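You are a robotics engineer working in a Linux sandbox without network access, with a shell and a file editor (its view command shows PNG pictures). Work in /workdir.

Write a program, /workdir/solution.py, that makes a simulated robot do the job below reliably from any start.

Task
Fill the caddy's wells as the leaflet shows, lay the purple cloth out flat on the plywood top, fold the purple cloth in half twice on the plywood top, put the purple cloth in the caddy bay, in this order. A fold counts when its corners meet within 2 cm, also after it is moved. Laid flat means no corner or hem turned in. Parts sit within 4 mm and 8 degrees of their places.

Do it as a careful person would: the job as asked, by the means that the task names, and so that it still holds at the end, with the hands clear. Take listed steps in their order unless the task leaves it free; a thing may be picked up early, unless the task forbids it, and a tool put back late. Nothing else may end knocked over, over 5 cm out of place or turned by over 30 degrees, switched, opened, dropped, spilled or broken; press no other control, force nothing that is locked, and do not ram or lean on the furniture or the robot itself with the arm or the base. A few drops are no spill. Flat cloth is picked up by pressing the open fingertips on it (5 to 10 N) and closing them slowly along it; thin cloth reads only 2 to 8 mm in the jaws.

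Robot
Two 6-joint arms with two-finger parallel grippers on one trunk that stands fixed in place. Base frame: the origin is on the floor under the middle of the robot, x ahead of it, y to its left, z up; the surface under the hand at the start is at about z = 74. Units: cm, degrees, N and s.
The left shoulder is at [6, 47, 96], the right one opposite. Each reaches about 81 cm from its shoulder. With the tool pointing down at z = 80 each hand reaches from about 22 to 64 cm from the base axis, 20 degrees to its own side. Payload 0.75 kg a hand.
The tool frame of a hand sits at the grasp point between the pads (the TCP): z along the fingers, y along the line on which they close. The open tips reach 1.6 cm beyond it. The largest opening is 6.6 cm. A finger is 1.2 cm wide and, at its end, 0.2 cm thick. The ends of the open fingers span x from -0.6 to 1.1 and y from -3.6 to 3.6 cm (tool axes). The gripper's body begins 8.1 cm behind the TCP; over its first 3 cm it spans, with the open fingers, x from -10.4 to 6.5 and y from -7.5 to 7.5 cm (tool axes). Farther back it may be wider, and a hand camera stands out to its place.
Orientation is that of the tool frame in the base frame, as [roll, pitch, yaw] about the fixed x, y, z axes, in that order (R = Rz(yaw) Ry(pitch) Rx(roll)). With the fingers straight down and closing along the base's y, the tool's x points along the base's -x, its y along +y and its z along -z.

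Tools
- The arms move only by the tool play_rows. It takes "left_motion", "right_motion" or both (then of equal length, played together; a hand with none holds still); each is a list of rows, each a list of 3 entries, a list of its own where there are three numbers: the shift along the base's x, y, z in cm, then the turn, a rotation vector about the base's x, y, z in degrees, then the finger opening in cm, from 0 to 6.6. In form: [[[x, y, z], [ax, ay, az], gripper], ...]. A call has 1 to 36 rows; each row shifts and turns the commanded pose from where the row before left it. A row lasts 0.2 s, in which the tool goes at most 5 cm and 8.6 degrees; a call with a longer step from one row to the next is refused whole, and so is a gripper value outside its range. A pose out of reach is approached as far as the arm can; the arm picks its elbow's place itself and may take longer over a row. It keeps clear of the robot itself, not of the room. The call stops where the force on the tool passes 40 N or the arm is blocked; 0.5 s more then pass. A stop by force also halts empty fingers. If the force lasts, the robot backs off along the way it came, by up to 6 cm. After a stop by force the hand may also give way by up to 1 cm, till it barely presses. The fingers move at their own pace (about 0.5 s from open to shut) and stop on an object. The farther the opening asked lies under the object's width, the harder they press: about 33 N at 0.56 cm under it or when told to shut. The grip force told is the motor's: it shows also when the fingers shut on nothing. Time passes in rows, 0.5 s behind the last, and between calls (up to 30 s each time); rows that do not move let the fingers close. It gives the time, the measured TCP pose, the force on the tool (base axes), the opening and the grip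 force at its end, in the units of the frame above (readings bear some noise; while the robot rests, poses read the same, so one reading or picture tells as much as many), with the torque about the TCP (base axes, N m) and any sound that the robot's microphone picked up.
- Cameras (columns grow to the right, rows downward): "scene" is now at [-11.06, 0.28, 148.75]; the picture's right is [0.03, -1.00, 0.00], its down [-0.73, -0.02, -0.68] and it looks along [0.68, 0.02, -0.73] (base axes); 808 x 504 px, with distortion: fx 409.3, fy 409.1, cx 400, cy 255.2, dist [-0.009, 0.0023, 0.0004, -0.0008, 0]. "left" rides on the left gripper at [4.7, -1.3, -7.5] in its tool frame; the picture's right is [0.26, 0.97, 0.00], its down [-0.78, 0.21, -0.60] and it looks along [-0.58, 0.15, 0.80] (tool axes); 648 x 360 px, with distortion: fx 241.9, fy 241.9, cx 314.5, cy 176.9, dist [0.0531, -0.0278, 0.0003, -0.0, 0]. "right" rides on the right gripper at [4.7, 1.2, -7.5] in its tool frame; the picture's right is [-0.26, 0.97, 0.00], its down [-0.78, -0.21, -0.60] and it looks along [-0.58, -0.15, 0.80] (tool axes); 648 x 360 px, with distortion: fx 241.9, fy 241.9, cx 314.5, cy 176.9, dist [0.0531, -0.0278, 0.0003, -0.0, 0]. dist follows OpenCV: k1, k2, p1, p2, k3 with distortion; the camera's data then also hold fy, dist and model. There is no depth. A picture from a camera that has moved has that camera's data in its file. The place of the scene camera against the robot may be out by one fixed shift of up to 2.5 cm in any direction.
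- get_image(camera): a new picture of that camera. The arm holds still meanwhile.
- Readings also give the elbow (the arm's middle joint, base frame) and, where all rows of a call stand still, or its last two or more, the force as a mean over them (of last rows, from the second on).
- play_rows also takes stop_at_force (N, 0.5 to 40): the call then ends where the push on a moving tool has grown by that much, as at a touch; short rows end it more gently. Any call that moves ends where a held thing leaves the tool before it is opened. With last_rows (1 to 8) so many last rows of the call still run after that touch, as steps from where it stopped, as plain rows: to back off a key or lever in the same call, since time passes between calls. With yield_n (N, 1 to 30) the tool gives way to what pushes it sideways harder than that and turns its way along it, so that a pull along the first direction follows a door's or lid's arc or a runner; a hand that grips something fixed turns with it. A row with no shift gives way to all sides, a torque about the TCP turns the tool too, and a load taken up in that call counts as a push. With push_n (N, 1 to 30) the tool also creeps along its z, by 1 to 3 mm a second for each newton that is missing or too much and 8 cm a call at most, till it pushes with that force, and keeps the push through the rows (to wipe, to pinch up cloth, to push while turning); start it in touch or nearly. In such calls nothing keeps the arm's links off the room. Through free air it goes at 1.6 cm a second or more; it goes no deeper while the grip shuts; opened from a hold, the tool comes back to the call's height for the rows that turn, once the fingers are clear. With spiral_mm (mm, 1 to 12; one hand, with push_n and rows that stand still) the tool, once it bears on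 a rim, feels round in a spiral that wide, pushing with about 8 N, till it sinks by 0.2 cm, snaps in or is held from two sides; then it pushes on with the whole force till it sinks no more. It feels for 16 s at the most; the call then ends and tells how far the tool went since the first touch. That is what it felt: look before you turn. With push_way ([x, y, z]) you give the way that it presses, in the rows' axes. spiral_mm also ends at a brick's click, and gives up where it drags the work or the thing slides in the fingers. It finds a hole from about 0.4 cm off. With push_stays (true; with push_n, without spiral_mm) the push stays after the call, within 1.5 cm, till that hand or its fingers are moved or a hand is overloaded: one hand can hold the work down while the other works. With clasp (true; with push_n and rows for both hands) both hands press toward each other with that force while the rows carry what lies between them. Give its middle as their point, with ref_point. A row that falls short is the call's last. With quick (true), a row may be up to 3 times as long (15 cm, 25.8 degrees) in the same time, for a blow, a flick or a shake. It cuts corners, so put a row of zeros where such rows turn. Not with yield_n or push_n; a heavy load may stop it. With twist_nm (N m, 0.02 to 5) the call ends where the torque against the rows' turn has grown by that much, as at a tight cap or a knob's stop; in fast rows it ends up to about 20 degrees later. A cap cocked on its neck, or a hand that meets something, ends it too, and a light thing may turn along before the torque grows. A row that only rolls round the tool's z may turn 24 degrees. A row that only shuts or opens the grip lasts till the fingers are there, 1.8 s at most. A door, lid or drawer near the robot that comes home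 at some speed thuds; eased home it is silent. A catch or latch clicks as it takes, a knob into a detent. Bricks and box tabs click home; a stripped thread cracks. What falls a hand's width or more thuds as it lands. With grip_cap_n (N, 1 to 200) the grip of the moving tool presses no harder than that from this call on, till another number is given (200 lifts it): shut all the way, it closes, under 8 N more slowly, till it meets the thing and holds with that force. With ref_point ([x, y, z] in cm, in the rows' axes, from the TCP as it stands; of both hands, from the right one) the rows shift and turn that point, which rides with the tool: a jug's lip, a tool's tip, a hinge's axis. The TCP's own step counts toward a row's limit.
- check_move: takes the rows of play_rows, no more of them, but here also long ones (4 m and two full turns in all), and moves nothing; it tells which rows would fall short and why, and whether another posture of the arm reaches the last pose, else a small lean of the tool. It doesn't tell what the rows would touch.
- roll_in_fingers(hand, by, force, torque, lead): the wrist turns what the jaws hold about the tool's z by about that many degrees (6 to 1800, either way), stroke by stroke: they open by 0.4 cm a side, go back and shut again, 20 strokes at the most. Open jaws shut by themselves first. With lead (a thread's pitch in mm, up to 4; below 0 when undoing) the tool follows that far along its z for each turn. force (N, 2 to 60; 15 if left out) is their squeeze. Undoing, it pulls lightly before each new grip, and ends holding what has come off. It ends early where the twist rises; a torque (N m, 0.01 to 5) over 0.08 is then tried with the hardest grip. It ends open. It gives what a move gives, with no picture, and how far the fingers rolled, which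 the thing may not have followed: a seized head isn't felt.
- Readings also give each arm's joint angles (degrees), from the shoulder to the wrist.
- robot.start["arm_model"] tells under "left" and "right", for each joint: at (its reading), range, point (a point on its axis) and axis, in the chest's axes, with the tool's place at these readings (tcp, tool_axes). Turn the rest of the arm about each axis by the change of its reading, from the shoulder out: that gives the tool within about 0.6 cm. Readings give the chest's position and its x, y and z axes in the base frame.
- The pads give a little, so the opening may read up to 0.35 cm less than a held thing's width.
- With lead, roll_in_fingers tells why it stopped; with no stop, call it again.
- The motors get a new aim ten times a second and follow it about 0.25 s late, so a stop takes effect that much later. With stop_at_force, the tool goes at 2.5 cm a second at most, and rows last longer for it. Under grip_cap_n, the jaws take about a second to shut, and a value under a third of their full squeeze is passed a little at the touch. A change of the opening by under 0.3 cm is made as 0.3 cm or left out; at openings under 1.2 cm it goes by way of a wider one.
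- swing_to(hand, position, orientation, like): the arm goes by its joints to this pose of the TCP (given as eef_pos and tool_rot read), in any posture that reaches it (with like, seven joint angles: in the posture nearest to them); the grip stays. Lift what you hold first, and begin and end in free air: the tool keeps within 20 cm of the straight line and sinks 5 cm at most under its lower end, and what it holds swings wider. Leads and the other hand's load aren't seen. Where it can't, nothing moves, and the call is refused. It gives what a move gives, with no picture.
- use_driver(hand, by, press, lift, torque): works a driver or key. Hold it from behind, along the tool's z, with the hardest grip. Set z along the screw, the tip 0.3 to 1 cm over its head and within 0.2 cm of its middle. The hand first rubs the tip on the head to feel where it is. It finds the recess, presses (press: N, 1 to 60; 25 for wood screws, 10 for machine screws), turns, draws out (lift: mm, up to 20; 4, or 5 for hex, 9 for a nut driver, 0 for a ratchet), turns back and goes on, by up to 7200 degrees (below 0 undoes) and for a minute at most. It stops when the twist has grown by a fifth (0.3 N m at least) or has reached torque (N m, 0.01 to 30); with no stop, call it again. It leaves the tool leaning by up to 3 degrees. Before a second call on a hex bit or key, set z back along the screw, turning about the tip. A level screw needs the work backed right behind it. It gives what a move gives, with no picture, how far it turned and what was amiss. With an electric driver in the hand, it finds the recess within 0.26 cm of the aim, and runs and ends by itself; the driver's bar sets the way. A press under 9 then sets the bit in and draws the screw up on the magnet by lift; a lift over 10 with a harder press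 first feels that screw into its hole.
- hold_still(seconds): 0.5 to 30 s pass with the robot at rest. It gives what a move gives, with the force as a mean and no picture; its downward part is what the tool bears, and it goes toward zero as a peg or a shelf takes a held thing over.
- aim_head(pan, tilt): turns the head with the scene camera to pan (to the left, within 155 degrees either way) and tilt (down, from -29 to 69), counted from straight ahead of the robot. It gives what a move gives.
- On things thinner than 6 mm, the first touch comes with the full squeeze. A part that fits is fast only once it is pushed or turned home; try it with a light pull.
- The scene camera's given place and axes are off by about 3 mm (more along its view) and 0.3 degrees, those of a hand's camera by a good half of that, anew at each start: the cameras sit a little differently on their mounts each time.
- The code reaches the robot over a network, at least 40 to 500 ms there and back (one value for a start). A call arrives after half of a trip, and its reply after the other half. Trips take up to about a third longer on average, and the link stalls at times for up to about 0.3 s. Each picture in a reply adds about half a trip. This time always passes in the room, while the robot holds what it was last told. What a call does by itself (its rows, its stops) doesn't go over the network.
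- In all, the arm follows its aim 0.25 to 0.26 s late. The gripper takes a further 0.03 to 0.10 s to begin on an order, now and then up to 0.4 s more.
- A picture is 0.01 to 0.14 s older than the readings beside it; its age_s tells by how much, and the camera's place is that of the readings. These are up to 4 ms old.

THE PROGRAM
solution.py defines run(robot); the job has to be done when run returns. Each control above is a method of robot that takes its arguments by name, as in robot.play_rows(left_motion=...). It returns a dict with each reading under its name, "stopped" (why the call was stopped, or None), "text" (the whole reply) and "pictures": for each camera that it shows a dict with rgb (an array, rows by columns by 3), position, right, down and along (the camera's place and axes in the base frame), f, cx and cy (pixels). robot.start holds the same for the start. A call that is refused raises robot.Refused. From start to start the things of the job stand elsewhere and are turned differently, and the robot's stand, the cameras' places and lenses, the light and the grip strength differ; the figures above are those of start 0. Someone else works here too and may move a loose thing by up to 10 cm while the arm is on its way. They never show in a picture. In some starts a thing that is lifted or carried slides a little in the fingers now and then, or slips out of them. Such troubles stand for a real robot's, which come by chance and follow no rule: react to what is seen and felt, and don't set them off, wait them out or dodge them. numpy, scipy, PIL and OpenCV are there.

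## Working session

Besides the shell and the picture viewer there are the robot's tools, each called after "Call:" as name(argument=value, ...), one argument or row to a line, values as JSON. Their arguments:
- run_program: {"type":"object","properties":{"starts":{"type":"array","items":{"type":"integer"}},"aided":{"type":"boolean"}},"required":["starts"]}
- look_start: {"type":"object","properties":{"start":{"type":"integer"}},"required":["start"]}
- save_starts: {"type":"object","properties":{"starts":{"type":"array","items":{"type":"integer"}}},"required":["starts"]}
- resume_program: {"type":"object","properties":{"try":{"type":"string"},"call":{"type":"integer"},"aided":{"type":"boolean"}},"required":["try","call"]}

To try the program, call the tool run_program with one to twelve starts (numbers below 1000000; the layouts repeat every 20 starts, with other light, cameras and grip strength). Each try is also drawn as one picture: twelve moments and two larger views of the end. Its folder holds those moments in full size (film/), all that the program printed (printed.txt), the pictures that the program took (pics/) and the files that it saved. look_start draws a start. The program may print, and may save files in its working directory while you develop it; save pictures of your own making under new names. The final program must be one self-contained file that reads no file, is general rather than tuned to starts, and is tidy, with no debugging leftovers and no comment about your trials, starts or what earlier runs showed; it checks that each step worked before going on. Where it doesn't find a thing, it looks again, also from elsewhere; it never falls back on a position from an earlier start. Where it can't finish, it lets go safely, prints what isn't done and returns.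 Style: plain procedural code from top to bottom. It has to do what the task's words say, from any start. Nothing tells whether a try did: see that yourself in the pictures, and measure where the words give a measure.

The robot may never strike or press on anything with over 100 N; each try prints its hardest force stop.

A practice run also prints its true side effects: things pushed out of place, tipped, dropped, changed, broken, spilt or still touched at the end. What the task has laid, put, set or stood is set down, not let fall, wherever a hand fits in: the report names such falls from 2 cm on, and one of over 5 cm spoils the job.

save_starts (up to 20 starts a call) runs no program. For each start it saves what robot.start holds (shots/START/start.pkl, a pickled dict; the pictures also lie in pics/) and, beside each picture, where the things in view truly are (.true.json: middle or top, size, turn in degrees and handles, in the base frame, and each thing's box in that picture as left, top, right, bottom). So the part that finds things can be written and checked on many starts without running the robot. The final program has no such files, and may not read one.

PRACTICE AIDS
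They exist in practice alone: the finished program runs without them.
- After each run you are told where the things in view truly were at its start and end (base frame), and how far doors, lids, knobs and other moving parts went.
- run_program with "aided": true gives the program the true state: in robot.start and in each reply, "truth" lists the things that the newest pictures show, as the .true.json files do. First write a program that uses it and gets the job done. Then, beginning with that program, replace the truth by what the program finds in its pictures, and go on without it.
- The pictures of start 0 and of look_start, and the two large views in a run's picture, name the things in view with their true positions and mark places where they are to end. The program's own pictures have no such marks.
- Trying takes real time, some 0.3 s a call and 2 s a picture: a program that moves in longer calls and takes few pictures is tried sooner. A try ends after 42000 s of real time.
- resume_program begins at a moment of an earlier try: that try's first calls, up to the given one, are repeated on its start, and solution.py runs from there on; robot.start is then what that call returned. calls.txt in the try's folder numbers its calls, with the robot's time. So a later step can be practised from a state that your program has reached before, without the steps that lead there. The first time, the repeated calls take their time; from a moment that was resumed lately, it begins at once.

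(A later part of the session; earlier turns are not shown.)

```bash
cd /workdir && cat src/fold.py src/packet.py src/main.py
```

```text
# --------------------------------------------------------- folding the cloth

# A cloth pinched on its line of symmetry hangs folded in half, and stays so when it is drawn out along the top.
SIDES = {"left": 1, "right": -1}
# The way of the fingertips in such a lay: how far short of its end, and how high.
LAYING = ((23.5, 16.6), (22.5, 14.3), (13, 11.6), (8, 7.6), (3.2, 3.5), (1.2, 1.9), (0, 0.9))
# A narrow pinch raises a single sharp ridge. A pressing hand tips forward, so the pinch is set a little beyond the middle.
PINCH_OPENING, PINCH_LEAD = 4.1, 0.15


def hem_pinches(job, middle, yaw):
    """For each hand the cost and the orientation of a pinch at the middle of the hem on its side."""
    return {hand: pinch_rot(job, hand, middle + direction(yaw + 90) * side * (HALF - 1.5), yaw + 90, (0, -8, 8, -16))
            for hand, side in SIDES.items()}


def place_cost(job, middle, yaw):
    corners = np.c_[box_corners(middle, yaw, (CLOTH_SIDE, CLOTH_SIDE)), [job["table"]] * 4]
    hem = np.linspace(corners[2], corners[3], 12)
    return (sum(cost for cost, _ in hem_pinches(job, middle, yaw).values()) + 0.3 * abs(yaw)
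            + 3 * max(0, near_edge(job) - corners[:, 0].min()) ** 2 + 0.5 * max(0, job["top"][:, 0].min() + 1 - corners[:, 0].min())
            + 20 * max(0, 1 - caddy_distance(job, hem).min()))


def folding_place(job):
    """The middle and yaw at which the flat cloth is best reached by both hands, with a little room for error, and its cost."""
    first = np.array([near_edge(job) - 1, caddy_point(job["caddy"], 0, CADDY_HALF[1], 0)[1]]) + HALF
    costs = {(x, y): place_cost(job, first + (x, y), 0) for x in range(-1, 11) for y in range(1, 8)}
    spots = [(np.mean([costs[x + dx, y + dy] for dx in (-1, 0, 1) for dy in (-1, 0, 1)]), x, y) for x in range(10) for y in range(2, 7)]
    _, x, y = min(spots)
    return first + (x, y), 0.0, costs[x, y]


def hem_middle(job, hand, middle, yaw, rot):
    """The place for this hand's pinch, between the near and the far hem as its own camera sees them; None if it doesn't."""
    side = SIDES[hand]
    outline, seen, _ = close_outline(job, hand, middle + direction(yaw + 90) * (1.5 + side * 11.5), 28, rot)
    points = turned(outline[seen] - middle, -yaw)
    near, far = (edge_along(points, 0, end * (HALF - 0.3), side * 12, 16) for end in (-1, 1))
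    hems = np.array([edge_along(points, 1, side * HALF, end * 6, 6) for end in (-1, 1)])
    note("hem", hand, near, far, hems, "width", far - near)
    if not (np.isfinite(far - near) and np.isfinite(hems).any()):
        return None
    return middle + turned([(near + far) / 2 + PINCH_LEAD, np.nanmean(hems) - side * (1.2 + 1.2 * abs(rot[2, 0]))], yaw)


def pinch_hems(job, middle, yaw, rots):
    """Pinch the middles of the left and the right hem. Gives the two places, or None."""
    spots = {hand: hem_middle(job, hand, middle, yaw, rots[hand]) for hand in ("right", "left")}
    if any(spot is None for spot in spots.values()):
        return None
    _spots(job, spots)  # DEV
    empty, places = list(HANDS), {}
    for force in (10, 16):
        touch_down(job, {hand: tip_pose(job, spots[hand], 0, rots[hand]) for hand in empty}, PINCH_OPENING, 0.12)
        gather(job, empty, force)
        _flaps(job, "gathered 1", HANDS, yaw)  # DEV
        places |= {hand: (spots[hand] + fingertips(job, hand)[:2]) / 2 for hand in empty}
        lift_off(job, {hand: tip_pose(job, places[hand], 1.5, rots[hand]) for hand in empty})
        _flaps(job, "tent 1", HANDS, yaw)  # DEV
        empty = [hand for hand in HANDS if not holds_cloth(job, [hand])]
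        if not empty:
            return places
    let_go(job, HANDS, np.zeros(2), FULL_OPEN)
    return None


def fold_once(job, middle, yaw):
    """Fold the flat cloth in half with both hands. Gives whether they held it to the end."""
    rots = {hand: rot for hand, (_, rot) in hem_pinches(job, middle, yaw).items()}
    park(job, "left")
    spots = pinch_hems(job, middle, yaw, rots)
    held = spots is not None
    if held:
        line = spots["left"] - spots["right"]
        centre, half = (spots["left"] + spots["right"]) / 2, np.linalg.norm(line) / 2 + 0.15
        end = np.array([max(NEAREST_X + 1.5 + abs(rots["right"][2, 0]), near_edge(job) + 1.5), centre[1] + 1])
        stops = [(centre, heading(line), LAYING[0][1])] + [(end + [short, 0], 90, height) for short, height in LAYING]
        paths = {hand: [reaching_pose(job, hand, xy + side * half * direction(along), height, rot_z(along - heading(line)) @ rots[hand])
                        for xy, along, height in stops] for hand, side in SIDES.items()}
        held = carry(job, {hand: path[:3] for hand, path in paths.items()}, step=2.8, rest=1)
        _flaps(job, "hang 1", HANDS, 0)  # DEV
        held = held and carry(job, {hand: path[3:] for hand, path in paths.items()}, step=2.2, rest=1)
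        _flaps(job, "laid 1", HANDS, 0)  # DEV
        let_go(job, HANDS, 0.8 * direction(180), 2.0)
    park(job, "right")
    return held


# -------------------------------------- the second fold, and into the bay

# All layers of a folded cloth are held only by their faces, where they stand out over the top's left edge.
HEM_OVERHANG, JAWS_OUT, FACE_LEAN, FACE_OPENING = 2.15, 0.25, 75, 6.0
# The upper half is laid so much longer than the lower, for it creeps back when the cloth is carried.
UPPER_LEAD = 0.55
# A fresh fold stands up in a loop. Fingers that press this far from the packet's middle keep clear of it.
CLEAR_OF_LOOP = (1, -2)
# The way of the fingertips in the second fold: as shares of their reach from its line, along and up, and the tool's lean.
TURNING = ((0.8, 0.27, 50), (0.5, 0.55, 25), (0.0, 0.82, -5), (-0.5, 0.62, -35), (-0.88, 0.28, -45))
# How far right of the bay's middle the folded cloth's edge is seen when it lies in the middle.
SEEN_IN_BAY = 8.65


def folded_box(outline):
    """Middle, yaw (within 45 degrees) and the sides along x and y of the rectangle that fits the outline."""
    yaw = wrap(cv2.minAreaRect(outline.astype(np.float32))[2], 90)
    low, high = np.percentile(turned(outline, -yaw), [4, 96], axis=0)
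    return turned((low + high) / 2, yaw), yaw, high - low


def fitted_box(points, box):
    """The box made to fit these points of its rim; a side that they don't show stays where it is."""
    middle, yaw, size = box

    def misses(values, scale):
        local = turned(points - middle, -yaw - values[4])
        gaps = np.c_[values[:2] - local, local - values[2:4]]
        ranked = np.sort(gaps, 1)
        return np.r_[ranked[:, 3] * (ranked[:, 2] < -1.0), 0.3 * scale * (values - np.r_[-size / 2, size / 2, 0])]

    values = np.r_[-size / 2, size / 2, 0]
    for scale in (1.0, 0.3):
        values = least_squares(misses, values, args=(scale,), loss="cauchy", f_scale=scale).x
    return middle + turned((values[:2] + values[2:4]) / 2, yaw + values[4]), yaw + values[4], values[2:4] - values[:2]


def box_from_above(job, box, azimuth=0):
    """The box of the folded cloth as the left hand's camera sees it, or None; and the picture. Of a strip it sees the open side."""
    outline, seen, cam = close_outline(job, "left", box[0] + [5.0 if box[2][1] > 22 else -0.5, 0], 33, tool_rot(azimuth))
    if seen.sum() < 60:
        return None, cam
    if seen.mean() > 0.9:
        box = folded_box(outline)
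    box = fitted_box(outline[seen], box)
    note("box", box, seen.mean())
    return box, cam


def box_on_top(job):
    """The box of the folded cloth as the head sees it, or None."""
    outline = look_at_cloth(job)
    return None if outline is None else folded_box(outline)


def measured_box(job, expected):
    """The box from above and the picture; where the cloth doesn't lie as expected, the head looks for it first."""
    box, cam = box_from_above(job, expected)
    if box is None or np.abs(box[2] - expected[2]).max() > 2 or np.linalg.norm(box[0] - expected[0]) > 4:
        box = box_on_top(job)
        note("LOOK AGAIN", expected, box)
        if box is not None:
            box, cam = box_from_above(job, box)
    return box, cam


def edge_place(job, box):
    """The place on the top's left edge where the folded cloth is pushed over it."""
    x = max(box[0][0], 35.0, near_edge(job) + 10)
    return np.array([x, left_edge(job, x)])


def hang_over_edge(job, box, quarters, overhang):
    """Turn the folded cloth by so many quarter turns and push its left end over the top's edge. Gives its box there and the edge's y, or None."""
    length, (x, edge) = box[2][1], edge_place(job, box)
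    for count in range(-quarters, 4):
        (middle, yaw, size), turns_left = box, max(-count, 0)
        swing, end = 100 * (turns_left > 0), np.array([x, edge + overhang - 7 - 6 * turns_left])
        press = np.array(CLEAR_OF_LOOP) if turns_left == 2 else turned([0, length / 2 - 7], swing)
        shove(job, middle + turned(press, yaw), yaw, swing - yaw, end)
        box, cam = measured_box(job, (end - turned(press, swing), 0.0, size))
        if box is None or abs(box[2][1] - length) > 4:
            return None
        middle, yaw, size = box
        if turns_left:
            _gaps(job, "turned")  # DEV
            continue
        box = (middle + turned([0, (length - size[1]) / 2], yaw), yaw, np.array([size[0], length]))
        edge = edge_in_hand(job, cam, middle[0], 9.5)
        note("overhang", box[0][1] + length / 2 - edge, yaw, "seen", middle[1] + size[1] / 2 - edge); _gaps(job, "shoved")
        if abs(box[0][1] + length / 2 - edge - overhang) < 0.37 + 0.11 * count and abs(yaw) < 4 + count:
            return box, edge
    return None


def face_pose(job, xy, height, yaw, lean, slant):
    """The pose with the fingertips at this place, pointing down and to the right by lean and away from the robot by slant."""
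    rot = rot_z(yaw) @ rot_x(-lean) @ tool_rot(0, slant)
    return at_height(xy, job["table"] + height) - rot @ TIP, rot


def below_rim(job, spot, gap, height, yaw, lean, slant):
    """The pose with the lower of the open fingertips this far outside the top's edge, and this high."""
    pos, rot = face_pose(job, spot + [0, gap + 0.5 * abs(math.sin(math.radians(slant)))], height, yaw, lean, slant)
    return pos - rot[:, 1] * FACE_OPENING / 2, rot


def grip_faces(job, spot, *attitude):
    """Shut the left hand on the cloth that stands out at this spot of the edge, the lower finger rising along the top's side."""
    cross_to(job, "left", below_rim(job, spot, 4, 2.5, *attitude), FACE_OPENING)
    move(job, "left", [below_rim(job, spot, 4, -2.3, *attitude)], step=2.5)
    arrive(job, {"left": below_rim(job, spot, 1.2, -2.3, *attitude)}, 0.25, 2, step=1.5)
    low = below_rim(job, spot, JAWS_OUT, -1.9, *attitude)
    move(job, "left", [low], step=0.6, rest=1)
    _flaps(job, "open", ["left"], attitude[0], True)  # DEV
    drift = face_pose(job, spot - [0, 0.1], 0.45, *attitude)[0] - low[0]
    play(job, "left", [(drift / 5, np.zeros(3), grip) for grip in (5.0, 4.0, 3.0, 2.0, 1.0)] + still_rows(0, 2), grip_cap_n=200)
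    _flaps(job, "shut", ["left"], attitude[0], True)  # DEV
    return THINNEST_HOLD < job["left"]["opening"] < 2.0


def easiest(job, choices, poses_of):
    """The choice whose poses are least awkward for the left hand; each choice begins with its own cost."""
    costs = [choice[0] + sum(max(awkwardness(job, "left", pose, 1.0) - 5, 0) for pose in poses_of(*choice[1:])) for choice in choices]
    note("easiest", min(costs), choices[int(np.argmin(costs))])
    return choices[int(np.argmin(costs))][1:]


def release_faces(job, way):
    """Open the fingers a little and draw them off the cloth along way, level at first."""
    set_grip(job, "left", job["left"]["opening"] + 1.3)
    pose = aimed_pose(job, "left")
    move(job, "left", [(pose[0] + at_height(way * far, high), pose[1]) for far, high in ((1.5, 0.5), (3.0, 2.5), (3.0, 8))], step=1.5)


def take_by_faces(job, box, quarters, overhang, across, slants):
    """Push the folded cloth over the edge and grip it there, so far across from its middle line. Gives its box and the hand's slant, or None."""
    for turns in (quarters, 0, 0):
        placed = hang_over_edge(job, box, turns, overhang)
        if placed is None:
            return None
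        box, edge = placed
        along, line = direction(box[1] + 90), box[0] + turned([across, 0], box[1])
        spot = line + along * (edge - line[1]) / along[1]
        choices = [(0.3 * abs(lean - FACE_LEAN) + 0.1 * slant, lean, slant) for lean in range(45, 81, 5) for slant in slants]
        lean, slant = easiest(job, choices, lambda lean, slant: [below_rim(job, spot, 4, -2.3, box[1], lean, slant)])
        if grip_faces(job, spot, box[1], lean, slant):
            return box, slant
        release_faces(job, along)
    return None


def resting_corner(job, middle, yaw):
    """Where the head sees the far corner of the strip's right end, in the strip's axes."""
    outline = outline_of(scene_look(job), job["table"] + 0.2)
    points = np.zeros((0, 2)) if outline is None else turned(outline - middle, -yaw)
    return np.array([edge_along(points, 0, HALF / 2, 4 - HALF, 3), edge_along(points, 1, -HALF, 3.5, 3)])


def fold_again(job, box):
    """Turn the strip's left half over onto its right half. Gives the box where it should then lie, or None."""
    taken = take_by_faces(job, box, 0, HEM_OVERHANG, 2.0, (0, 10, 20))
    if taken is None:
        return None
    (middle, yaw, size), slant = taken
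    along, tips = direction(yaw + 90), fingertips(job, "left")[:2]
    reach = (tips - middle) @ along
    line, corner = tips - reach * along, resting_corner(job, middle, yaw)
    arc = [face_pose(job, line + along * far * reach, high * reach, yaw, lean, slant) for far, high, lean in TURNING]
    carry(job, {"left": arc[:3]}, step=2.2, rest=1)
    drift = turned(np.nan_to_num(resting_corner(job, middle, yaw) - corner), yaw)
    note("DRIFT", drift); _flaps(job, "arc 2", ["left"], yaw)
    held = carry(job, {"left": [(pos + at_height(drift, 0), rot) for pos, rot in arc[3:]]}, step=2.2)
    arrive(job, {"left": face_pose(job, line + drift - along * (reach + UPPER_LEAD), 1.5, yaw, TURNING[-1][2], slant)}, 0.25, 2, step=1.5)
    _flaps(job, "laid 2", ["left"], yaw, True)  # DEV
    release_faces(job, -along)
    return (middle + drift - along * HALF / 2, yaw, np.array([size[0], HALF])) if held else None


def bay_middle(job):
    return caddy_point(job["caddy"], (BAY_END + WALL - CADDY_HALF[0]) / 2, 0, 0)[:2]


def leaning_pose(job, xy, height, yaw, lean, slant):
    """A face pose that leans more where the arm's reach demands it."""
    poses = [face_pose(job, xy, height, yaw, more, slant) for more in range(lean, 88, 3)]
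    return max(poses, key=lambda pose: min(joint_margin(joints_at(job, "left", *pose)), 1))


def bay_path(job, grip, short, slant):
    """The poses in which the hanging cloth is set down at the bay's right side and laid back; grip is where it is held, from its middle."""
    yaw, hanging = job["caddy"]["yaw"], HALF / 2 + grip[1] - 0.5
    end = bay_middle(job) + turned(grip + [0, short - 1.0], yaw)
    stops = ((12, hanging + 5.5, 12), (12, hanging + 1.2, 12), (7, hanging - 1.5, 20), (3.5, hanging - 4.5, 28), (1, 4.5 + 0.3 * short, 36), (0, 2.0 + 0.5 * short, 42))
    return [leaning_pose(job, end - direction(yaw + 90) * far, high, yaw, lean, slant) for far, high, lean in stops]


def put_in_bay(job, box, quarters):
    """Take the folded cloth by its open end, so many quarter turns from the left, and lay it in the bay. Gives whether the hand held it."""
    overhang, across = HEM_OVERHANG, -1.8
    spot, grip = edge_place(job, box) + [across, 0], np.array([across, box[2][1] / 2 - overhang])
    choices = [(0.1 * abs(slant) + 3 * short + 0.1 * math.degrees(math.asin(-bay_path(job, grip, short, slant)[1][1][1, 2])), short, slant)
               for short in (0, 1, 2, 3) for slant in range(-20, 41, 10)]
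    short, slant = easiest(job, choices, lambda *choice: bay_path(job, grip, *choice) + [below_rim(job, spot, 4, -2.3, 0, 50, choice[1])])
    taken = take_by_faces(job, box, quarters, overhang, across, [slant])
    if taken is None:
        return False
    (middle, yaw, _), _ = taken
    along, spot = direction(yaw + 90), fingertips(job, "left")[:2]
    note("grip", grip, turned(spot - middle, -yaw), short, slant)
    track_caddy(job, scene_look(job))
    path = [face_pose(job, spot - along * far, high, yaw, lean, slant) for far, high, lean in ((1.75, 5, 45), (6, 11.5, 22), (12, 18, 12))]
    laying = bay_path(job, turned(spot - middle, -yaw), short, slant)
    halfway = leaning_pose(job, np.mean([path[-1][0], laying[0][0]], 0)[:2], 18, yaw, 12, slant)
    held = carry(job, {"left": path + [halfway, laying[0]]}, step=3, rest=2)
    _flaps(job, "hung 3", ["left"], 0, True)  # DEV
    held = held and carry(job, {"left": laying[1:3]}, step=1.4, rest=1)
    _flaps(job, "landed 3", ["left"], 0, True)  # DEV
    held = held and carry(job, {"left": laying[3:]}, step=1.6, rest=2)
    _flaps(job, "laid 3", ["left"], 0, True)  # DEV
    release_faces(job, 0.6 * along)
    return held


def settle_in_bay(job, size):
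    """Draw the folded cloth off the bay's left wall if it lies on that. Gives whether it then lies in the bay."""
    for tries_left in (2, 1, 0):
        box, _ = box_from_above(job, (bay_middle(job), job["caddy"]["yaw"], size), -90)
        if box is None:
            return False
        right = box[0] - turned([0, box[2][1] / 2], box[1])
        offset = turned(right - bay_middle(job), -job["caddy"]["yaw"]) + [0, SEEN_IN_BAY]
        note("in bay", offset, box); _gaps(job, "bay")
        if not (tries_left and 1.2 < offset[1] < 8):
            break
        park(job, "left")
        way = direction(job["caddy"]["yaw"] - 90)
        slide(job, right - 2.5 * way, right + (offset[1] - 2.5) * way, "right", 1.3)
        park(job, "right")
    return np.abs(offset).max() < 2.3 and box[2].max() < 18.5


# ------------------------------------------------------------ the whole job


def measures(box, least, most):
    note("measures", box and box[2])
    return box is not None and np.all(box[2] > least) and np.all(box[2] < most)


def fold_twice(job, middle, yaw):
    """Fold the flat cloth in half and, if its layers have come out even, once more. Gives its box then, or None."""
    _gaps(job, "flat")  # DEV
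    strip = box_on_top(job) if fold_once(job, middle, yaw) else None
    _gaps(job, "fold1")  # DEV
    if strip: note('STRIP', box_from_above(job, strip)[0])  # DEV
    box = fold_again(job, strip) if measures(strip, (13.3, 28.3), (16.3, 31.2)) else None
    box = box and measured_box(job, box)[0]
    _gaps(job, "fold2")  # DEV
    return box


def fold_and_stow(job):
    """Lay the cloth flat, fold it and put it in the bay, beginning anew where a step goes wrong. Gives what isn't done."""
    undone, box = "the cloth is not laid flat, folded and put in the bay", None
    for _ in range(6):
        park(job, "left")
        track_caddy(job, scene_look(job))
        quarters = 0
        if not measures(box, 12.5, 17.5):
            flat = lay_flat(job, folding_place(job))
            note("FLAT", flat)
            if flat is None:
                break
            undone, box, quarters = "the cloth is not folded and put in the bay", fold_twice(job, *flat), 2
        if measures(box, 12.5, 17.5):
            if put_in_bay(job, box, quarters):
                if not settle_in_bay(job, box[2]):
                    return "the folded cloth doesn't lie well in the bay"
                return None if measures(box, 13.3, 16.3) else "the corners of the cloth in the bay may not meet"
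            undone, box = "the folded cloth is not in the bay", box_on_top(job)
    return undone


def do_job(job):
    """Gives what isn't done, or None."""
    move_together(job, {hand: [(PARK[hand], tool_rot(0))] for hand in HANDS}, step=4.8, turn=8)
    if not find_caddy(job):
        return "nothing is done, for the caddy wasn't found"
    if job["robot"].truth: _shift(job)  # DEV
    for hand in HANDS:
        if not any(calibrate(job, hand) for _ in range(2)):
            return f"nothing is done, for the {hand} hand couldn't see the caddy"
        park(job, hand)
    if job["v"]["skip"]: job["seated"] = set(PARTS)  # DEV
    if not fill_wells(job):
        return "the cloth is untouched, and these parts are not in their wells: " + ", ".join(sorted(set(PARTS) - job["seated"]))
    park(job, "right")
    return fold_and_stow(job)


def run(robot):
    robot = _Spy(robot)  # DEV
    job = new_job(robot)
    job["v"] = _variant(job)  # DEV
    try:
        undone = do_job(job)
        for hand in HANDS:
            park(job, hand)
    except robot.Refused as refusal:
        undone = f"the job was broken off, for a move was refused ({refusal})"
    print("Not done: " + undone if undone else "Done.")
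    note("END", undone); _gaps(job, "end")
```

```bash
cd /workdir && cat src/dev.py exp_k8.py mk.sh mkfinal.py; cat src/clothsee.py
```

```text
# DEV-ONLY
import pickle as _pickle, time as _time
_REC = []
_T0 = _time.time()
_LOG = [None]
DEV_LIMIT = 380


def note(*a):
    if _LOG[0] is None:
        _LOG[0] = open('log.txt', 'a')
    t = _REC[-1]['t'] if _REC else 0
    print('[%d %.0f %.0f]' % (len([r for r in _REC if r['name'] != 'start']), t, _time.time() - _T0),
          *[np.round(x, 2).tolist() if isinstance(x, (np.ndarray, float, np.floating)) else x for x in a], file=_LOG[0], flush=True)


class _Spy:
    def __init__(self, robot):
        self._r = robot
        self.start = robot.start
        self.Refused = robot.Refused
        self.truth = {}
        self._f = open('rec.pkl', 'wb')
        self._keep('start', {}, robot.start)

    def _keep(self, name, k, r):
        d = {a: b for a, b in r.items() if a != 'pictures'}
        d['pictures'] = {c: {a: b for a, b in p.items() if a != 'rgb'} for c, p in (r.get('pictures') or {}).items()}
        rec = dict(name=name, args=k, reply=d, t=r.get('t', _REC[-1]['t'] if _REC else 0), real=_time.time() - _T0)
        for t in r.get('truth') or []:
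            self.truth[t['name']] = t
        _REC.append(rec)
        _pickle.dump(rec, self._f)
        self._f.flush()

    def __getattr__(self, name):
        fn = getattr(self._r, name)

        def call(**k):
            r = fn(**k)
            self._keep(name, k, r)
            return r
        return call


_NAMES = {'tin': 'wax tin', 'blue': 'pocket lube can', 'green': 'tyre sealant bottle', 'red': 'chrome polish bottle', 'teal': 'visor spray bottle', 'orange': 'touch-up paint bottle', 'white': 'spare bulb case'}


def _shift(job):
    if 'shift' not in job:
        T = job['robot'].truth
        if 'care kit caddy' not in T: return np.zeros(3)
        job['shift'] = job['caddy']['pos'] - at_height(T['care kit caddy']['centre'], 74)
    return job['shift']


def part_error(job, name, pos, rot):
    t = job['robot'].truth.get(_NAMES[name])
    if not t: return None
    return (pos + rot[:, 2] * PARTS[name][-1][2] / 2 - _shift(job) - t['centre']).round(2).tolist(), t['tilt'], round(wrap(heading(rot[:, 0]) - t['yaw'] - 90, part_symmetry(name) or 1e-3))


def well_error(job, name):
    T = job['robot'].truth
    if _NAMES[name] not in T or 'care kit caddy' not in T: return None
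    t, c = T[_NAMES[name]], T['care kit caddy']
    local = rot_z(-c['yaw'] - 90) @ (np.array(t['centre']) - c['centre']) - [*WELLS[name][0], PARTS[name][-1][2] / 2 - 1.1]
    return local.round(2).tolist(), t['tilt'], round(wrap(t['yaw'] - c['yaw'], part_symmetry(name) or 1e-3)), 'caddy', c['centre'][:2], c['yaw']


_LAYOUTS = {0: [45.9, 27.6], 1: [45.6, 29.3], 2: [45.5, 37.0], 3: [39.1, 26.7], 4: [45.1, 33.6], 5: [37.9, 32.3], 6: [42.4, 11.0], 7: [36.8, 22.0], 8: [52.5, 27.5], 9: [46.6, 23.2], 10: [47.3, 30.5], 11: [46.6, 36.1], 12: [46.9, 21.9], 13: [53.2, 22.3], 14: [48.6, 28.3], 15: [36.0, 13.9], 16: [48.1, 30.4], 17: [47.9, 20.8], 18: [43.3, 26.2], 19: [51.8, 28.7]}


def _layout(job):
    t = job['robot'].truth.get('purple cloth')
    return min(_LAYOUTS, key=lambda k: np.linalg.norm(np.subtract(_LAYOUTS[k], t['centre'][:2]))) if t else 0


def _corners(job):
    t = job['robot'].truth.get('purple cloth')
    return None if not t else np.array(t['own_corners']) + _shift(job)


def _see(job, share, span, idle):
    c = _corners(job)
    if c is None: return note('SEE', share, span, idle)
    t = job['robot'].truth['purple cloth']
    note('SEE', share, span, idle, 'open', t['lies_open'], 'top', t['top_z'], c.round(1), 'sides', np.linalg.norm(c - np.roll(c, 1, 0), axis=1).round(1))


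def _spots(job, spots):
    c = _corners(job)
    if c is None: return
    for h, s in spots.items():
        d = np.linalg.norm(c[:, :2] - s, axis=1)
        note('SPOT', h, s, 'to corners', d.round(2))


def _gaps(job, tag):
    c = _corners(job)
    if c is None: return
    note('GAPS', tag, [round(float(np.linalg.norm(c[i] - c[j])), 1) for i, j in ((0, 1), (2, 3), (0, 3), (1, 2), (0, 2), (1, 3))], c.round(1), 'top', job['robot'].truth['purple cloth']['top_z'])


def _peek(job, tag, hands=()):
    for h in hands: hand_look(job, h)
    scene_look(job)
    _gaps(job, tag)
    note('PEEK', tag, [(h, fingertips(job, h).round(1).tolist(), job[h]['opening']) for h in HANDS])


def _closeups(job, hand, xy, yaw, tag):
    rot = pinch_rot(job, hand, xy, yaw, range(0, 360, 15))[1]
    close_outline(job, hand, xy, 22, rot)
    _gaps(job, tag)


def _flaps(job, tag, hands, yaw, look=False):
    if look:
        for h in hands: hand_look(job, h)
        scene_look(job)
    c = _corners(job)
    if c is None: return
    for h in hands:
        tip = fingertips(job, h)
        local = np.c_[turned(c[:, :2] - tip[:2], -yaw), c[:, 2] - 74.1]
        near = np.argsort(np.linalg.norm(local[:, :2], axis=1))[:2] if len(hands) > 1 else range(4)
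        note('FLAPS', tag, h, 'tip', tip.round(1), 'hold', job[h]['opening'], ' '.join('%s%s' % ('ABCD'[k], local[k].round(1).tolist()) for k in sorted(near)), 'top', job['robot'].truth['purple cloth']['top_z'])


def _corner_truth(job, xy):
    c = _corners(job)
    if c is None: return
    k = np.argmin(np.linalg.norm(c[:, :2] - xy, axis=1))
    note('   true', 'ABCD'[k], 'off %.2f high %.1f' % (np.linalg.norm(c[k, :2] - xy), c[k, 2] - 74.1), c[k, :2] - xy)


def _curling(job, edge):
    hand_look(job, 'left')
    c = _corners(job)
    pos, rot = tool_pose(job, 'left')
    outer = pos + rot @ (TIP + [0, job['left']['opening'] / 2, 0])
    note('CURLING outer', outer - [0, edge, 74], 'force', job['left']['force'], 'corner', c is not None and c[np.argmax(c[:, 1])] - [outer[0], edge, 74.1],
         'edge err', job['robot'].truth and edge - _shift(job)[1] - job['robot'].truth.get('plywood top', {'top': [0, np.nan]})['top'][1] - 65)


def _numbered(job):
    c = _corners(job)
    if c is None: return
    ways = np.degrees(np.arctan2(*(c - c.mean(0))[:, 1::-1].T))
    note('   numbered', ''.join('ABCD'[np.argmin(np.abs(wrap(ways - job['facing'] - 90 * k)))] for k in range(4)))


DEV_LIMIT = 1700


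def _variant(job):
    note('LAYOUT', _layout(job))
    return dict(skip=False)
#!/bin/sh
# mk.sh exp.py : dev build
cd /workdir
cat $(for m in $(cat src/ORDER); do echo src/$m.py; done) src/dev.py "$@" > solution.py && python3 -m py_compile solution.py && wc -l solution.py
"""Tidy build: the modules without their development lines -> final.py (and solution.py with 'install')."""
import ast, re, sys, builtins, collections
text = ''.join(open(f'src/{m}.py').read() for m in open('src/ORDER').read().split())
text = ''.join(l for l in text.splitlines(True) if not l.rstrip().endswith('# DEV'))
lines = text.splitlines(True)
def is_dev(node):
    return (isinstance(node, ast.Expr) and isinstance(node.value, ast.Call) and isinstance(node.value.func, ast.Name)
            and (node.value.func.id == 'note' or node.value.func.id.startswith('_')))
statements = [n for n in ast.walk(ast.parse(text)) if isinstance(n, ast.stmt)]
gone = {k for n in statements if is_dev(n) for k in range(n.lineno, n.end_lineno + 1)}
for n in statements:
    assert is_dev(n) or n.lineno not in gone, lines[n.lineno - 1]
text = open('src/HEAD').read() + ''.join(l for k, l in enumerate(lines, 1) if k not in gone)
tree = ast.parse(text)
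assert not re.search(r'\bnote\b|DEV|truth|\b_[a-z]+\(', text), re.findall(r'.*(?:\bnote\b|DEV|truth|\b_[a-z]+\().*', text)
loads = collections.Counter(n.id for n in ast.walk(tree) if isinstance(n, ast.Name) and isinstance(n.ctx, ast.Load))
top = set()
for node in tree.body:
    if isinstance(node, ast.FunctionDef):
        assert node.name not in top, node.name
        top.add(node.name)
    elif isinstance(node, ast.Assign):
        names = {n.id for t in node.targets for n in ast.walk(t) if isinstance(n, ast.Name) and isinstance(n.ctx, ast.Store)}
        assert not names & top, names
        top |= names
    elif isinstance(node, (ast.Import, ast.ImportFrom)):
        top |= {(a.asname or a.name) for a in node.names}
print('unused at top:', sorted(n for n in top if not loads[n] and n != 'run'))
for node in tree.body:
    if isinstance(node, ast.FunctionDef):
        stored = {n.id for n in ast.walk(node) if isinstance(n, ast.Name) and isinstance(n.ctx, ast.Store)}
        stored |= {a.arg for n in ast.walk(node) if isinstance(n, ast.arguments) for a in n.args + n.kwonlyargs + [x for x in (n.vararg, n.kwarg) if x]}
        stored |= {n.name for n in ast.walk(node) if isinstance(n, (ast.FunctionDef, ast.ExceptHandler)) and n is not node}
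        used = {n.id for n in ast.walk(node) if isinstance(n, ast.Name) and isinstance(n.ctx, ast.Load)}
        if stored - used - {'_'}: print('unused in', node.name, stored - used - {'_'})
        if used - stored - top - set(dir(builtins)): print('UNDEFINED in', node.name, used - stored - top - set(dir(builtins)))
        if stored & top: print('shadows in', node.name, stored & top)
print('longest line', max(map(len, text.splitlines())), 'lines', text.count('\n'), 'over 140:', sum(len(l) > 140 for l in text.splitlines()))
open('final.py', 'w').write(text)
if 'install' in sys.argv: open('solution.py', 'w').write(text)


# -------------------------------------------------------- seeing the cloth

CLOTH_SIDE = 30.0
HALF = CLOTH_SIDE / 2


def neutral_of(cam):
    """The camera's colour cast, read from the grey things in the picture."""
    values = tints(cam, 0)[::3, ::3].reshape(-1, 2)
    neutral = np.zeros(2)
    for width in (0.2, 0.12, 0.08):
        near = values[np.linalg.norm(values - neutral, axis=1) < width]
        if len(near) > 100:
            neutral = np.median(near, 0)
    return neutral.astype(np.float32)


def purple_mask(cam):
    """The pixels of the largest purple thing in the picture."""
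    red, blue = np.moveaxis(tints(cam, neutral_of(cam)), 2, 0)
    loose = cv2.morphologyEx(((blue > 0.08) & (red > 0.03)).astype(np.uint8), cv2.MORPH_OPEN, np.ones((2, 2), np.uint8))
    loose = np.roll(loose, (-1, -1), (0, 1)) | loose
    loose &= ((blue > 0.08) & (red > 0.03))
    count, labels = cv2.connectedComponents(cv2.morphologyEx(loose, cv2.MORPH_CLOSE, np.ones((3, 3), np.uint8)))
    sure = np.bincount(labels[(blue > 0.3) & (red > 0.14) & (red < blue + 0.15)], minlength=count)
    sure[0] = 0
    return ndimage.binary_fill_holes((sure > max(40, 0.15 * sure.max()))[labels]).astype(np.uint8)


def outline_of(cam, z):
    """The cloth's outline on the level plane z: points 0.25 cm apart, anticlockwise; None if it isn't in view."""
    smooth = cv2.GaussianBlur(cv2.resize(purple_mask(cam) * 255, None, fx=3, fy=3, interpolation=cv2.INTER_LINEAR), (0, 0), 1.2)
    contours, _ = cv2.findContours((smooth > 110).astype(np.uint8), cv2.RETR_EXTERNAL, cv2.CHAIN_APPROX_NONE)
    if not contours:
        return None
    points = on_plane(cam, (max(contours, key=cv2.contourArea)[:, 0] - 1) / 3, z)[:, :2]
    if cv2.contourArea(points.astype(np.float32), True) < 0:
        points = points[::-1]
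    points = ndimage.gaussian_filter1d(points, 1.5, axis=0, mode="wrap")
    along = np.r_[0, np.cumsum(np.linalg.norm(np.roll(points, -1, 0) - points, axis=1))]
    steps = np.arange(0, along[-1], 0.25)
    return np.stack([np.interp(steps, along[:-1], points[:, k], period=along[-1]) for k in (0, 1)], 1)


def area_of(outline):
    return cv2.contourArea(outline.astype(np.float32))


def middle_of(outline):
    moments = cv2.moments(outline.astype(np.float32))
    return np.array([moments["m10"], moments["m01"]]) / max(moments["m00"], 1e-6)


def tips_of(outline, arm=3.5, bluntest=142):
    """The outline's outward corners: place, opening angle and the direction into the cloth."""
    span = int(arm / 0.25)
    ahead, behind = np.roll(outline, -span, 0) - outline, np.roll(outline, span, 0) - outline
    angle = np.degrees(np.arctan2(ahead[:, 0] * behind[:, 1] - ahead[:, 1] * behind[:, 0], np.sum(ahead * behind, 1))) % 360
    found = np.flatnonzero((angle == ndimage.minimum_filter1d(angle, span + 1, mode="wrap")) & (angle < bluntest))
    return [{"xy": outline[k], "angle": float(angle[k]), "inward": heading(ahead[k]) + angle[k] / 2, "index": int(k)}
            for k in found]


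def squares_for(outline, seen):
    """Where the cloth would lie with its flaps opened, as middles and yaws: the likeliest first, then those nearly as likely."""
    tangent = np.roll(outline, -4, 0) - np.roll(outline, 4, 0)
    tangent /= np.maximum(np.linalg.norm(tangent, axis=1, keepdims=True), 1e-6)
    found = []
    for yaw in np.arange(-45, 45, 1.0):
        points, along = turned(outline, -yaw), np.abs(turned(tangent, -yaw))
        choices = []
        for values, slant in zip(points.T, along.T):
            shifts = np.array([values.min() + HALF, values.max() - HALF])[:, None] + np.outer([1, -1], np.arange(-0.2, 1.5, 0.1))
            beyond = np.abs(values - shifts[..., None]) - HALF
            on_hems = 0.25 * np.sum(np.exp(-(beyond / 0.7) ** 2) * (slant < 0.3) * seen - np.clip(beyond - 0.8, 0, 3), -1)
            choices.append([(merits.max(), tried[np.argmax(merits)]) for merits, tried in zip(on_hems, shifts)])
        found += [(a + b, yaw, x, y) for a, x in choices[0] for b, y in choices[1]]
    found.sort(reverse=True)
    return [(turned([x, y], yaw), yaw) for score, yaw, x, y in found
            if score > found[0][0] - 5 and not 0 < abs(wrap(yaw - found[0][1], 90)) < 5]


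def normals_of(outline, span=12):
    ahead = np.roll(outline, -span, 0) - np.roll(outline, span, 0)
    return turned(ahead / np.maximum(np.linalg.norm(ahead, axis=1, keepdims=True), 1e-6), -90)


def lacks_of(outline, middle, yaw):
    """How far each point of the outline has to move outward to get to this square's hems."""
    points, normals = turned(outline - middle, -yaw), turned(normals_of(outline), -yaw)
    return np.maximum(np.min((HALF - np.sign(normals) * points) / np.maximum(np.abs(normals), 1e-3), 1), 0)


def depths_in(outline, points):
    contour = outline.astype(np.float32)
    return np.array([cv2.pointPolygonTest(contour, (float(x), float(y)), True) for x, y in points])


def edge_along(points, axis, expected, across, span):
    """Where on an axis an edge lies, read within span of a place across it, from the points nearest to that; nan if it isn't seen."""
    off = np.abs(points[:, 1 - axis] - across)
    near = np.flatnonzero((np.abs(points[:, axis] - expected) < 2.0) & (off < span))
    return np.median(points[near[np.argsort(off[near])[:32]], axis]) if len(near) >= 8 else np.nan


def look_at_cloth(job):
    """The cloth's outline as the head sees it with the hands out of the way; None if it isn't found."""
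    rot = tool_rot(np.clip(heading(-aimed_pose(job, "left")[1][:, 0]), -60, 60))
    cross_to(job, "left", (PARK["left"] + [4, 0, -2], rot), rest=2)
    resync(job, ["left"])
    cam = scene_look(job)
    return outline_of(cam, job["table"] + 0.2)


def close_outline(job, hand, target, distance, rot):
    """The cloth's outline in the hand's camera, which looks at target; which of its points are true edges; and the picture."""
    poses = [viewing_pose(job, hand, at_height(target, job["table"]), distance, tool_rot(heading(-rot[:, 0]), tilt))
             for tilt in sorted(range(-30, 41, 5), key=abs)]
    cross_to(job, hand, max(poses, key=lambda pose: min(joint_margin(joints_at(job, hand, *pose)), 2)), FULL_OPEN, rest=2)
    resync(job, [hand])
    return outline_in_hand(job, hand)


def outline_in_hand(job, hand):
    cam = hand_look(job, hand)
    outline = outline_of(cam, job["table"] + 0.2)
    if outline is None:
        return np.zeros((0, 2)), np.zeros(0, bool), cam
    cam["hidden"] = cv2.dilate(cam["hidden"], np.ones((7, 7), np.uint8))
    seen = visible(cam, project(cam, np.c_[outline, np.full(len(outline), job["table"] + 0.2)]))
    return outline, ndimage.minimum_filter1d(seen, 5, mode="wrap"), cam


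def edge_in_hand(job, cam, x, covered):
    """The y of the top's left edge at x, as this picture shows it to both sides of the cloth, which may cover so much of each."""
    expected, offsets = left_edge(job, x), np.arange(-3, 3.01, 0.1)
    places = lattice(x + np.r_[-13:-covered:0.3, covered:16:0.3], expected + offsets, [job["table"]])
    pixels = project(cam, places).reshape(-1, len(offsets), 2)
    pixels = pixels[visible(cam, pixels).all(1)]
    if len(pixels) < 8:
        note("edge unseen")
        return expected
    woodiness = np.median(sample(tints(cam, 0), pixels) @ unit(WOOD_TINT), 0)
    fall = -ndimage.gaussian_filter1d(woodiness, 2, order=1)[10:-10]
    note("edge", offsets[10 + np.argmax(fall)], fall.max(), len(pixels))
    return expected + offsets[10 + np.argmax(fall)] * (fall.max() > 0.012)
```

```bash
cd /workdir && cat src/motion.py
```

```text
# ------------------------------------------------------------------ moving

HANDS = ("left", "right")
PARK = {"left": np.array([28.0, 58.0, 106.0]), "right": np.array([28.0, -62.0, 106.0])}
FULL_OPEN, LONGEST_REACH = 6.6, 59.6
TIP = np.array([0.65, 0.0, 1.55])


def take_readings(job, reply):
    for hand in HANDS:
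        pos, rot = reading(reply, hand)
        job[hand].update(read=(pos, rot), q=inverse(hand, pos, rot), opening=reply[hand + "_opening"],
                         force=np.array(reply[hand + "_contact_force"], float))
    job["time"] = reply["t"]


def new_job(robot):
    job = {"robot": robot, "table": 74.0, "light": {}, "loose": {}, "seated": set(), "leaflet": None}
    for hand in HANDS:
        pos, rot = reading(robot.start, hand)
        cam = camera_of(robot.start["pictures"][hand])
        job[hand] = {"grip": FULL_OPEN, "errors": np.zeros(len(ERROR_SPREAD)), "sightings": [],
                     "mount": (rot.T @ (cam["pos"] - pos), cam["axes"] @ rot)}
    take_readings(job, robot.start)
    for hand in HANDS:
        forget_command(job, hand)
    return job


def tool_pose(job, hand):
    return true_pose(hand, job[hand]["errors"], job[hand]["q"])


def aimed_pose(job, hand):
    return true_pose(hand, job[hand]["errors"], inverse(hand, *job[hand]["aim"]))


def joints_at(job, hand, pos, rot):
    return joints_for(hand, job[hand]["errors"], np.asarray(pos, float), rot)


def joint_lead(q, slack):
    """How far beyond q the joints must be told to go, against their load and their friction; slack is the way each last turned."""
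    dip, roll, bend = np.radians([q[1] + q[2] - 90, q[3], q[4]])
    on_elbow = 1.2 * np.cos(dip) + 0.23 * (np.cos(dip) * np.cos(bend) - np.sin(dip) * np.sin(bend) * np.cos(roll))
    on_shoulder = 0.68 * math.sin(math.radians(q[1] + ELBOW_OFFSET)) + on_elbow / 3
    return slack * [0.12, 0.12 + 0.72 * abs(on_shoulder), 0.32, 0.1, 0.15, 0.15] - [0, 1.3 * on_shoulder, 0.39 * on_elbow, 0, 0, 0]


def forget_command(job, hand):
    """Take the arm to be told to stay where it is, as it is after a stop."""
    arm, slack = job[hand], np.array([0.0, 1, 1, 0, 0, 0])
    arm.update(aim=arm["read"], slack=slack, lead=joint_lead(arm["q"], slack))


def led_rows(arm, hand, rows, moving):
    """The rows to send so that the arm follows the given ones, each with the arm's state after it.

    A move gets one more row in front, which takes up the joints' friction."""
    aims = [arm["aim"]]
    for shift, turn, _ in rows:
        aims.append((aims[-1][0] + shift, rot_vec(turn) @ aims[-1][1]))
    joints = np.array([inverse(hand, *aim) for aim in aims])
    steps = [(k + 1, joints[k + 1] - joints[k], row[2]) for k, row in enumerate(rows)]
    slack, lead = arm["slack"], arm["lead"]
    command = forward(hand, joints[0] + lead)
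    sent = []
    for k, turning, grip in [(0, *steps[0][1:])] * moving + steps:
        slack = np.clip(slack + turning / 0.05, -1, 1)
        lacking = (joint_lead(joints[k], slack) - lead) * moving
        for share in (1.0, 0.6, 0.3, 0.0):
            pos, rot = forward(hand, joints[k] + lead + share * lacking)
            shift, turn = pos - command[0], vec_rot(rot @ command[1].T)
            excess = max(np.linalg.norm(shift) / 4.97, np.linalg.norm(turn) / 8.55, 1.0)
            if excess == 1.0:
                break
        lead, command = lead + share * lacking, (pos, rot)
        sent.append(([(shift / excess).round(4).tolist(), (turn / excess).round(4).tolist(), float(grip)],
                     {"aim": aims[k], "slack": slack, "lead": lead, "grip": grip}))
    return sent


def play_together(job, motions, **options):
    """Play rows on one or both hands and keep track of where they are aimed. Gives why it stopped early, or None."""
    moving = any(np.any(shift) or np.any(turn) for rows in motions.values() for shift, turn, _ in rows)
    sent = {hand: led_rows(job[hand], hand, rows, moving) for hand, rows in motions.items()}
    for first in range(0, len(next(iter(sent.values()))), 36):
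        chunks = {hand: steps[first:first + 36] for hand, steps in sent.items()}
        reply = job["robot"].play_rows(**options, **{hand + "_motion": [row for row, _ in steps] for hand, steps in chunks.items()})
        take_readings(job, reply)
        job["text"] = reply["text"]  # DEV
        stopped = reply["stopped"] or ("out of reach" if "out of reach" in reply["text"] else None)
        for hand, steps in chunks.items():
            arm = job[hand]
            arm.update(steps[-1][1])
            if "push_n" in options:
                arm["aim"] = (at_height(arm["aim"][0], arm["read"][0][2]), arm["aim"][1])
            if stopped or np.linalg.norm(arm["aim"][0] - arm["read"][0]) > 6.0:
                if not stopped: note("ASTRAY", hand, arm["aim"][0], arm["read"][0])  # DEV
                forget_command(job, hand)
        if stopped:
            note("STOPPED", list(motions), stopped[:90], [(tool_pose(job, h)[0].round(1), job[h]["force"]) for h in motions])
            return stopped
    return None


def play(job, hand, rows, **options):
    return play_together(job, {hand: rows}, **options)


def still_rows(grip, count):
    return [(np.zeros(3), np.zeros(3), grip)] * count


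def leg_poses(hand, start_q, goal_q, count):
    """Poses along a straight line of the TCP, the tool turning as the joints would, kept within the arm's reach."""
    start, goal = forward(hand, start_q)[0], forward(hand, goal_q)[0]
    poses = []
    for share in np.arange(1, count + 1) / count:
        rot = forward(hand, start_q + (goal_q - start_q) * share)[1]
        pos = start + (goal - start) * share
        wrist = pos - rot[:, 2] * HAND_LENGTH - SHOULDER[hand]
        poses.append((pos - unit(wrist) * max(0.0, np.linalg.norm(wrist) - LONGEST_REACH), rot))
    return poses


def leg_rows(hand, aim, goal_q, count, grip):
    poses = [aim] + leg_poses(hand, inverse(hand, *aim), goal_q, count)
    return [(b[0] - a[0], vec_rot(b[1] @ a[1].T), grip) for a, b in zip(poses, poses[1:])], poses[-1]


def move_together(job, paths, grips=None, step=4.0, turn=7.5, rest=0, **options):
    """Take one or both tools through lists of true poses, leg by leg, with at most step cm and turn degrees a row."""
    grips = {hand: job[hand]["grip"] for hand in paths} | (grips or {})
    aims = {hand: job[hand]["aim"] for hand in paths}
    motions = {hand: [] for hand in paths}
    for goals in zip(*paths.values()):
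        joints = {hand: joints_at(job, hand, *goal) for hand, goal in zip(paths, goals)}
        count = 1
        while True:
            legs = {hand: leg_rows(hand, aims[hand], joints[hand], count, grips[hand]) for hand in paths}
            excess = max(max(np.linalg.norm(shift) / step, np.linalg.norm(swing) / turn)
                         for rows, _ in legs.values() for shift, swing, _ in rows)
            if excess <= 1.0 or count > 200:
                break
            count = max(count + 1, int(count * excess))
        for hand, (rows, aim) in legs.items():
            motions[hand] += rows
            aims[hand] = aim
    return play_together(job, {hand: rows + still_rows(grips[hand], rest) for hand, rows in motions.items()}, **options)


def move(job, hand, poses, grip=None, **options):
    return move_together(job, {hand: poses}, None if grip is None else {hand: grip}, **options)


def set_grip(job, hand, grip, rows=2, **options):
    return play(job, hand, still_rows(grip, rows), **options)


def resync(job, hands, gain=1.0):
    """Count further moves from where the resting hands have got to, which takes out their lag."""
    for hand in hands:
        (pos, rot), (read_pos, read_rot) = job[hand]["aim"], job[hand]["read"]
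        job[hand]["aim"] = (pos + gain * (read_pos - pos), rot_vec(gain * vec_rot(read_rot @ rot.T)) @ rot)


def arrive(job, poses, tolerance, tries=3, **options):
    """Bring the hands to these poses, correcting until they are within tolerance of them in the level."""
    for _ in range(tries):
        stopped = move_together(job, {hand: [pose] for hand, pose in poses.items()}, rest=2, **options)
        miss = max(np.linalg.norm((tool_pose(job, hand)[0] - pose[0])[:2]) for hand, pose in poses.items())
        note("arrive", [(tool_pose(job, hand)[0] - pose[0]).round(2).tolist() for hand, pose in poses.items()])
        resync(job, poses, 0.8)
        if miss < tolerance or stopped:
            break
    return miss


def raised(pose, height):
    return pose[0] + height * UP, pose[1]


def backed(pose, distance):
    return pose[0] - distance * pose[1][:, 2], pose[1]


def run_up(job, hand, pose, onward):
    """A pose short of this one, from which every joint arrives turning the way that it will go on."""
    q = joints_at(job, hand, *pose)
    way = joints_at(job, hand, *onward) - q
    return true_pose(hand, job[hand]["errors"], q - np.where(way > -0.05, 1, -1) * np.maximum(np.abs(way), 0.4))


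def withdraw(job, hand, poses, step=2.5):
    """Take the hand out into free air, and make sure that it has got there."""
    move(job, hand, poses, step=step, rest=2)
    short = np.linalg.norm(aimed_pose(job, hand)[0] - tool_pose(job, hand)[0])
    note("withdrawn", tool_pose(job, hand)[0] - aimed_pose(job, hand)[0])
    resync(job, [hand])
    if short > 0.6:
        move(job, hand, poses[-1:], rest=1)


def joint_path(job, hand, start, goal):
    """Poses from start to goal along which every joint turns evenly."""
    first, last = joints_at(job, hand, *start), joints_at(job, hand, *goal)
    probes = [forward(hand, first + (last - first) * share) for share in np.linspace(0, 1, 9)]
    count = max(max(np.linalg.norm(b[0] - a[0]) / 4.2, np.linalg.norm(vec_rot(b[1] @ a[1].T)) / 7.6)
                for a, b in zip(probes, probes[1:])) * 8
    shares = np.linspace(0, 1, int(count) + 2)[1:]
    return [true_pose(hand, job[hand]["errors"], first + (last - first) * share) for share in shares]


def path_clearance(job, poses, points, without=None):
    placed = np.array([pos + points @ rot.T for pos, rot in poses])
    return np.minimum(clearance(job, placed, without), ground_clearance(job, placed)).min(1)


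def path_margin(job, poses, points, without):
    """By how much a path keeps its distance from things: 2 cm, or less near its ends if they lie nearer."""
    poses = poses[:1] + [pose for a, b in zip(poses, poses[1:]) for pose in (((a[0] + b[0]) / 2, a[1]), b)]
    room = path_clearance(job, poses, points, without)
    places = np.array([pos for pos, _ in poses])
    wanted = [room[end] + 0.15 * np.linalg.norm(places - places[end], axis=1) for end in (0, -1)]
    return np.min(room + 0.15 - np.minimum(np.minimum(*wanted), 2.0))


def cross_to(job, hand, goal, grip=None, load=None, rest=0):
    """Take the hand to goal through free air, round or over what is in the way; load is a held part and its pose."""
    points = hand_points(job[hand]["opening"] if load else FULL_OPEN)
    if load:
        points = np.vstack([points] + [load[1] + piece_corners(piece) @ load[2].T for piece in PARTS[load[0]]])
    start = aimed_pose(job, hand)
    halfway = true_pose(hand, job[hand]["errors"], (joints_at(job, hand, *start) + joints_at(job, hand, *goal)) / 2)
    best = (-np.inf,)
    for back, up, ends in ((0, 0, 0), (0, 2, 0), (0, 3, 2), (5, 3, 0), (4, 8, 4), (10, 4, 0), (10, 10, 7), (16, 8, 3)):
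        middle = (np.maximum(halfway[0] + [-back, 0, up], [24, -np.inf, 0]), halfway[1])
        stops = [start] + [raised(start, ends)] * (ends > 0) + [middle] * (up > 0) + [raised(goal, ends)] * (ends > 0) + [goal]
        poses = [pose for a, b in zip(stops, stops[1:]) for pose in joint_path(job, hand, a, b)]
        margin = path_margin(job, [start] + poses, points, load and load[0]) - 0.01 * (back + up + ends)
        best = max(best, (margin, poses), key=lambda choice: choice[0])
        if margin > -0.05:
            break
    if up: note("cross", hand, back, up, best[0])  # DEV
    return move(job, hand, best[1], grip, step=4.8, turn=8.3, rest=rest)


def park(job, hand):
    pose = aimed_pose(job, hand)
    if pose[0][2] < job["table"] + 12:
        move(job, hand, [backed(pose, 3), raised(backed(pose, 6), job["table"] + 8 - pose[0][2])])
    cross_to(job, hand, (PARK[hand], tool_rot(0)))


def hand_look(job, hand):
    """A new picture from the hand's camera, placed by what is known of the arm's errors."""
    arm = job[hand]
    cam = camera_of(job["robot"].get_image(camera=hand)["pictures"][hand])
    rot = cam["axes"].T @ arm["mount"][1]
    pos = cam["pos"] - rot @ arm["mount"][0]
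    arm.update(read=(pos, rot), q=inverse(hand, pos, rot))
    cam.update(hidden=finger_mask(cam, pos, rot, arm["opening"]), q=arm["q"], hand=hand, light=job["light"].get(hand))
    return placed_camera(job, cam)


def placed_camera(job, cam):
    arm = job[cam["hand"]]
    pos, axes = true_camera(cam["hand"], arm["errors"], cam["q"], arm["mount"])
    return dict(cam, pos=pos, axes=axes)


def scene_look(job):
    cam = camera_of(job["robot"].get_image(camera="scene")["pictures"]["scene"])
    return dict(moved(cam, job["scene_error"]), light=job["light"].get("scene"))


def viewing_pose(job, hand, target, distance, rot):
    """The tool pose at which the hand's camera sees target clear of the fingers."""
    eye = job[hand]["mount"][0]
    return np.asarray(target, float) - rot @ (unit([-0.3, -0.08 * eye[1], 0.95]) * distance + eye), rot
```

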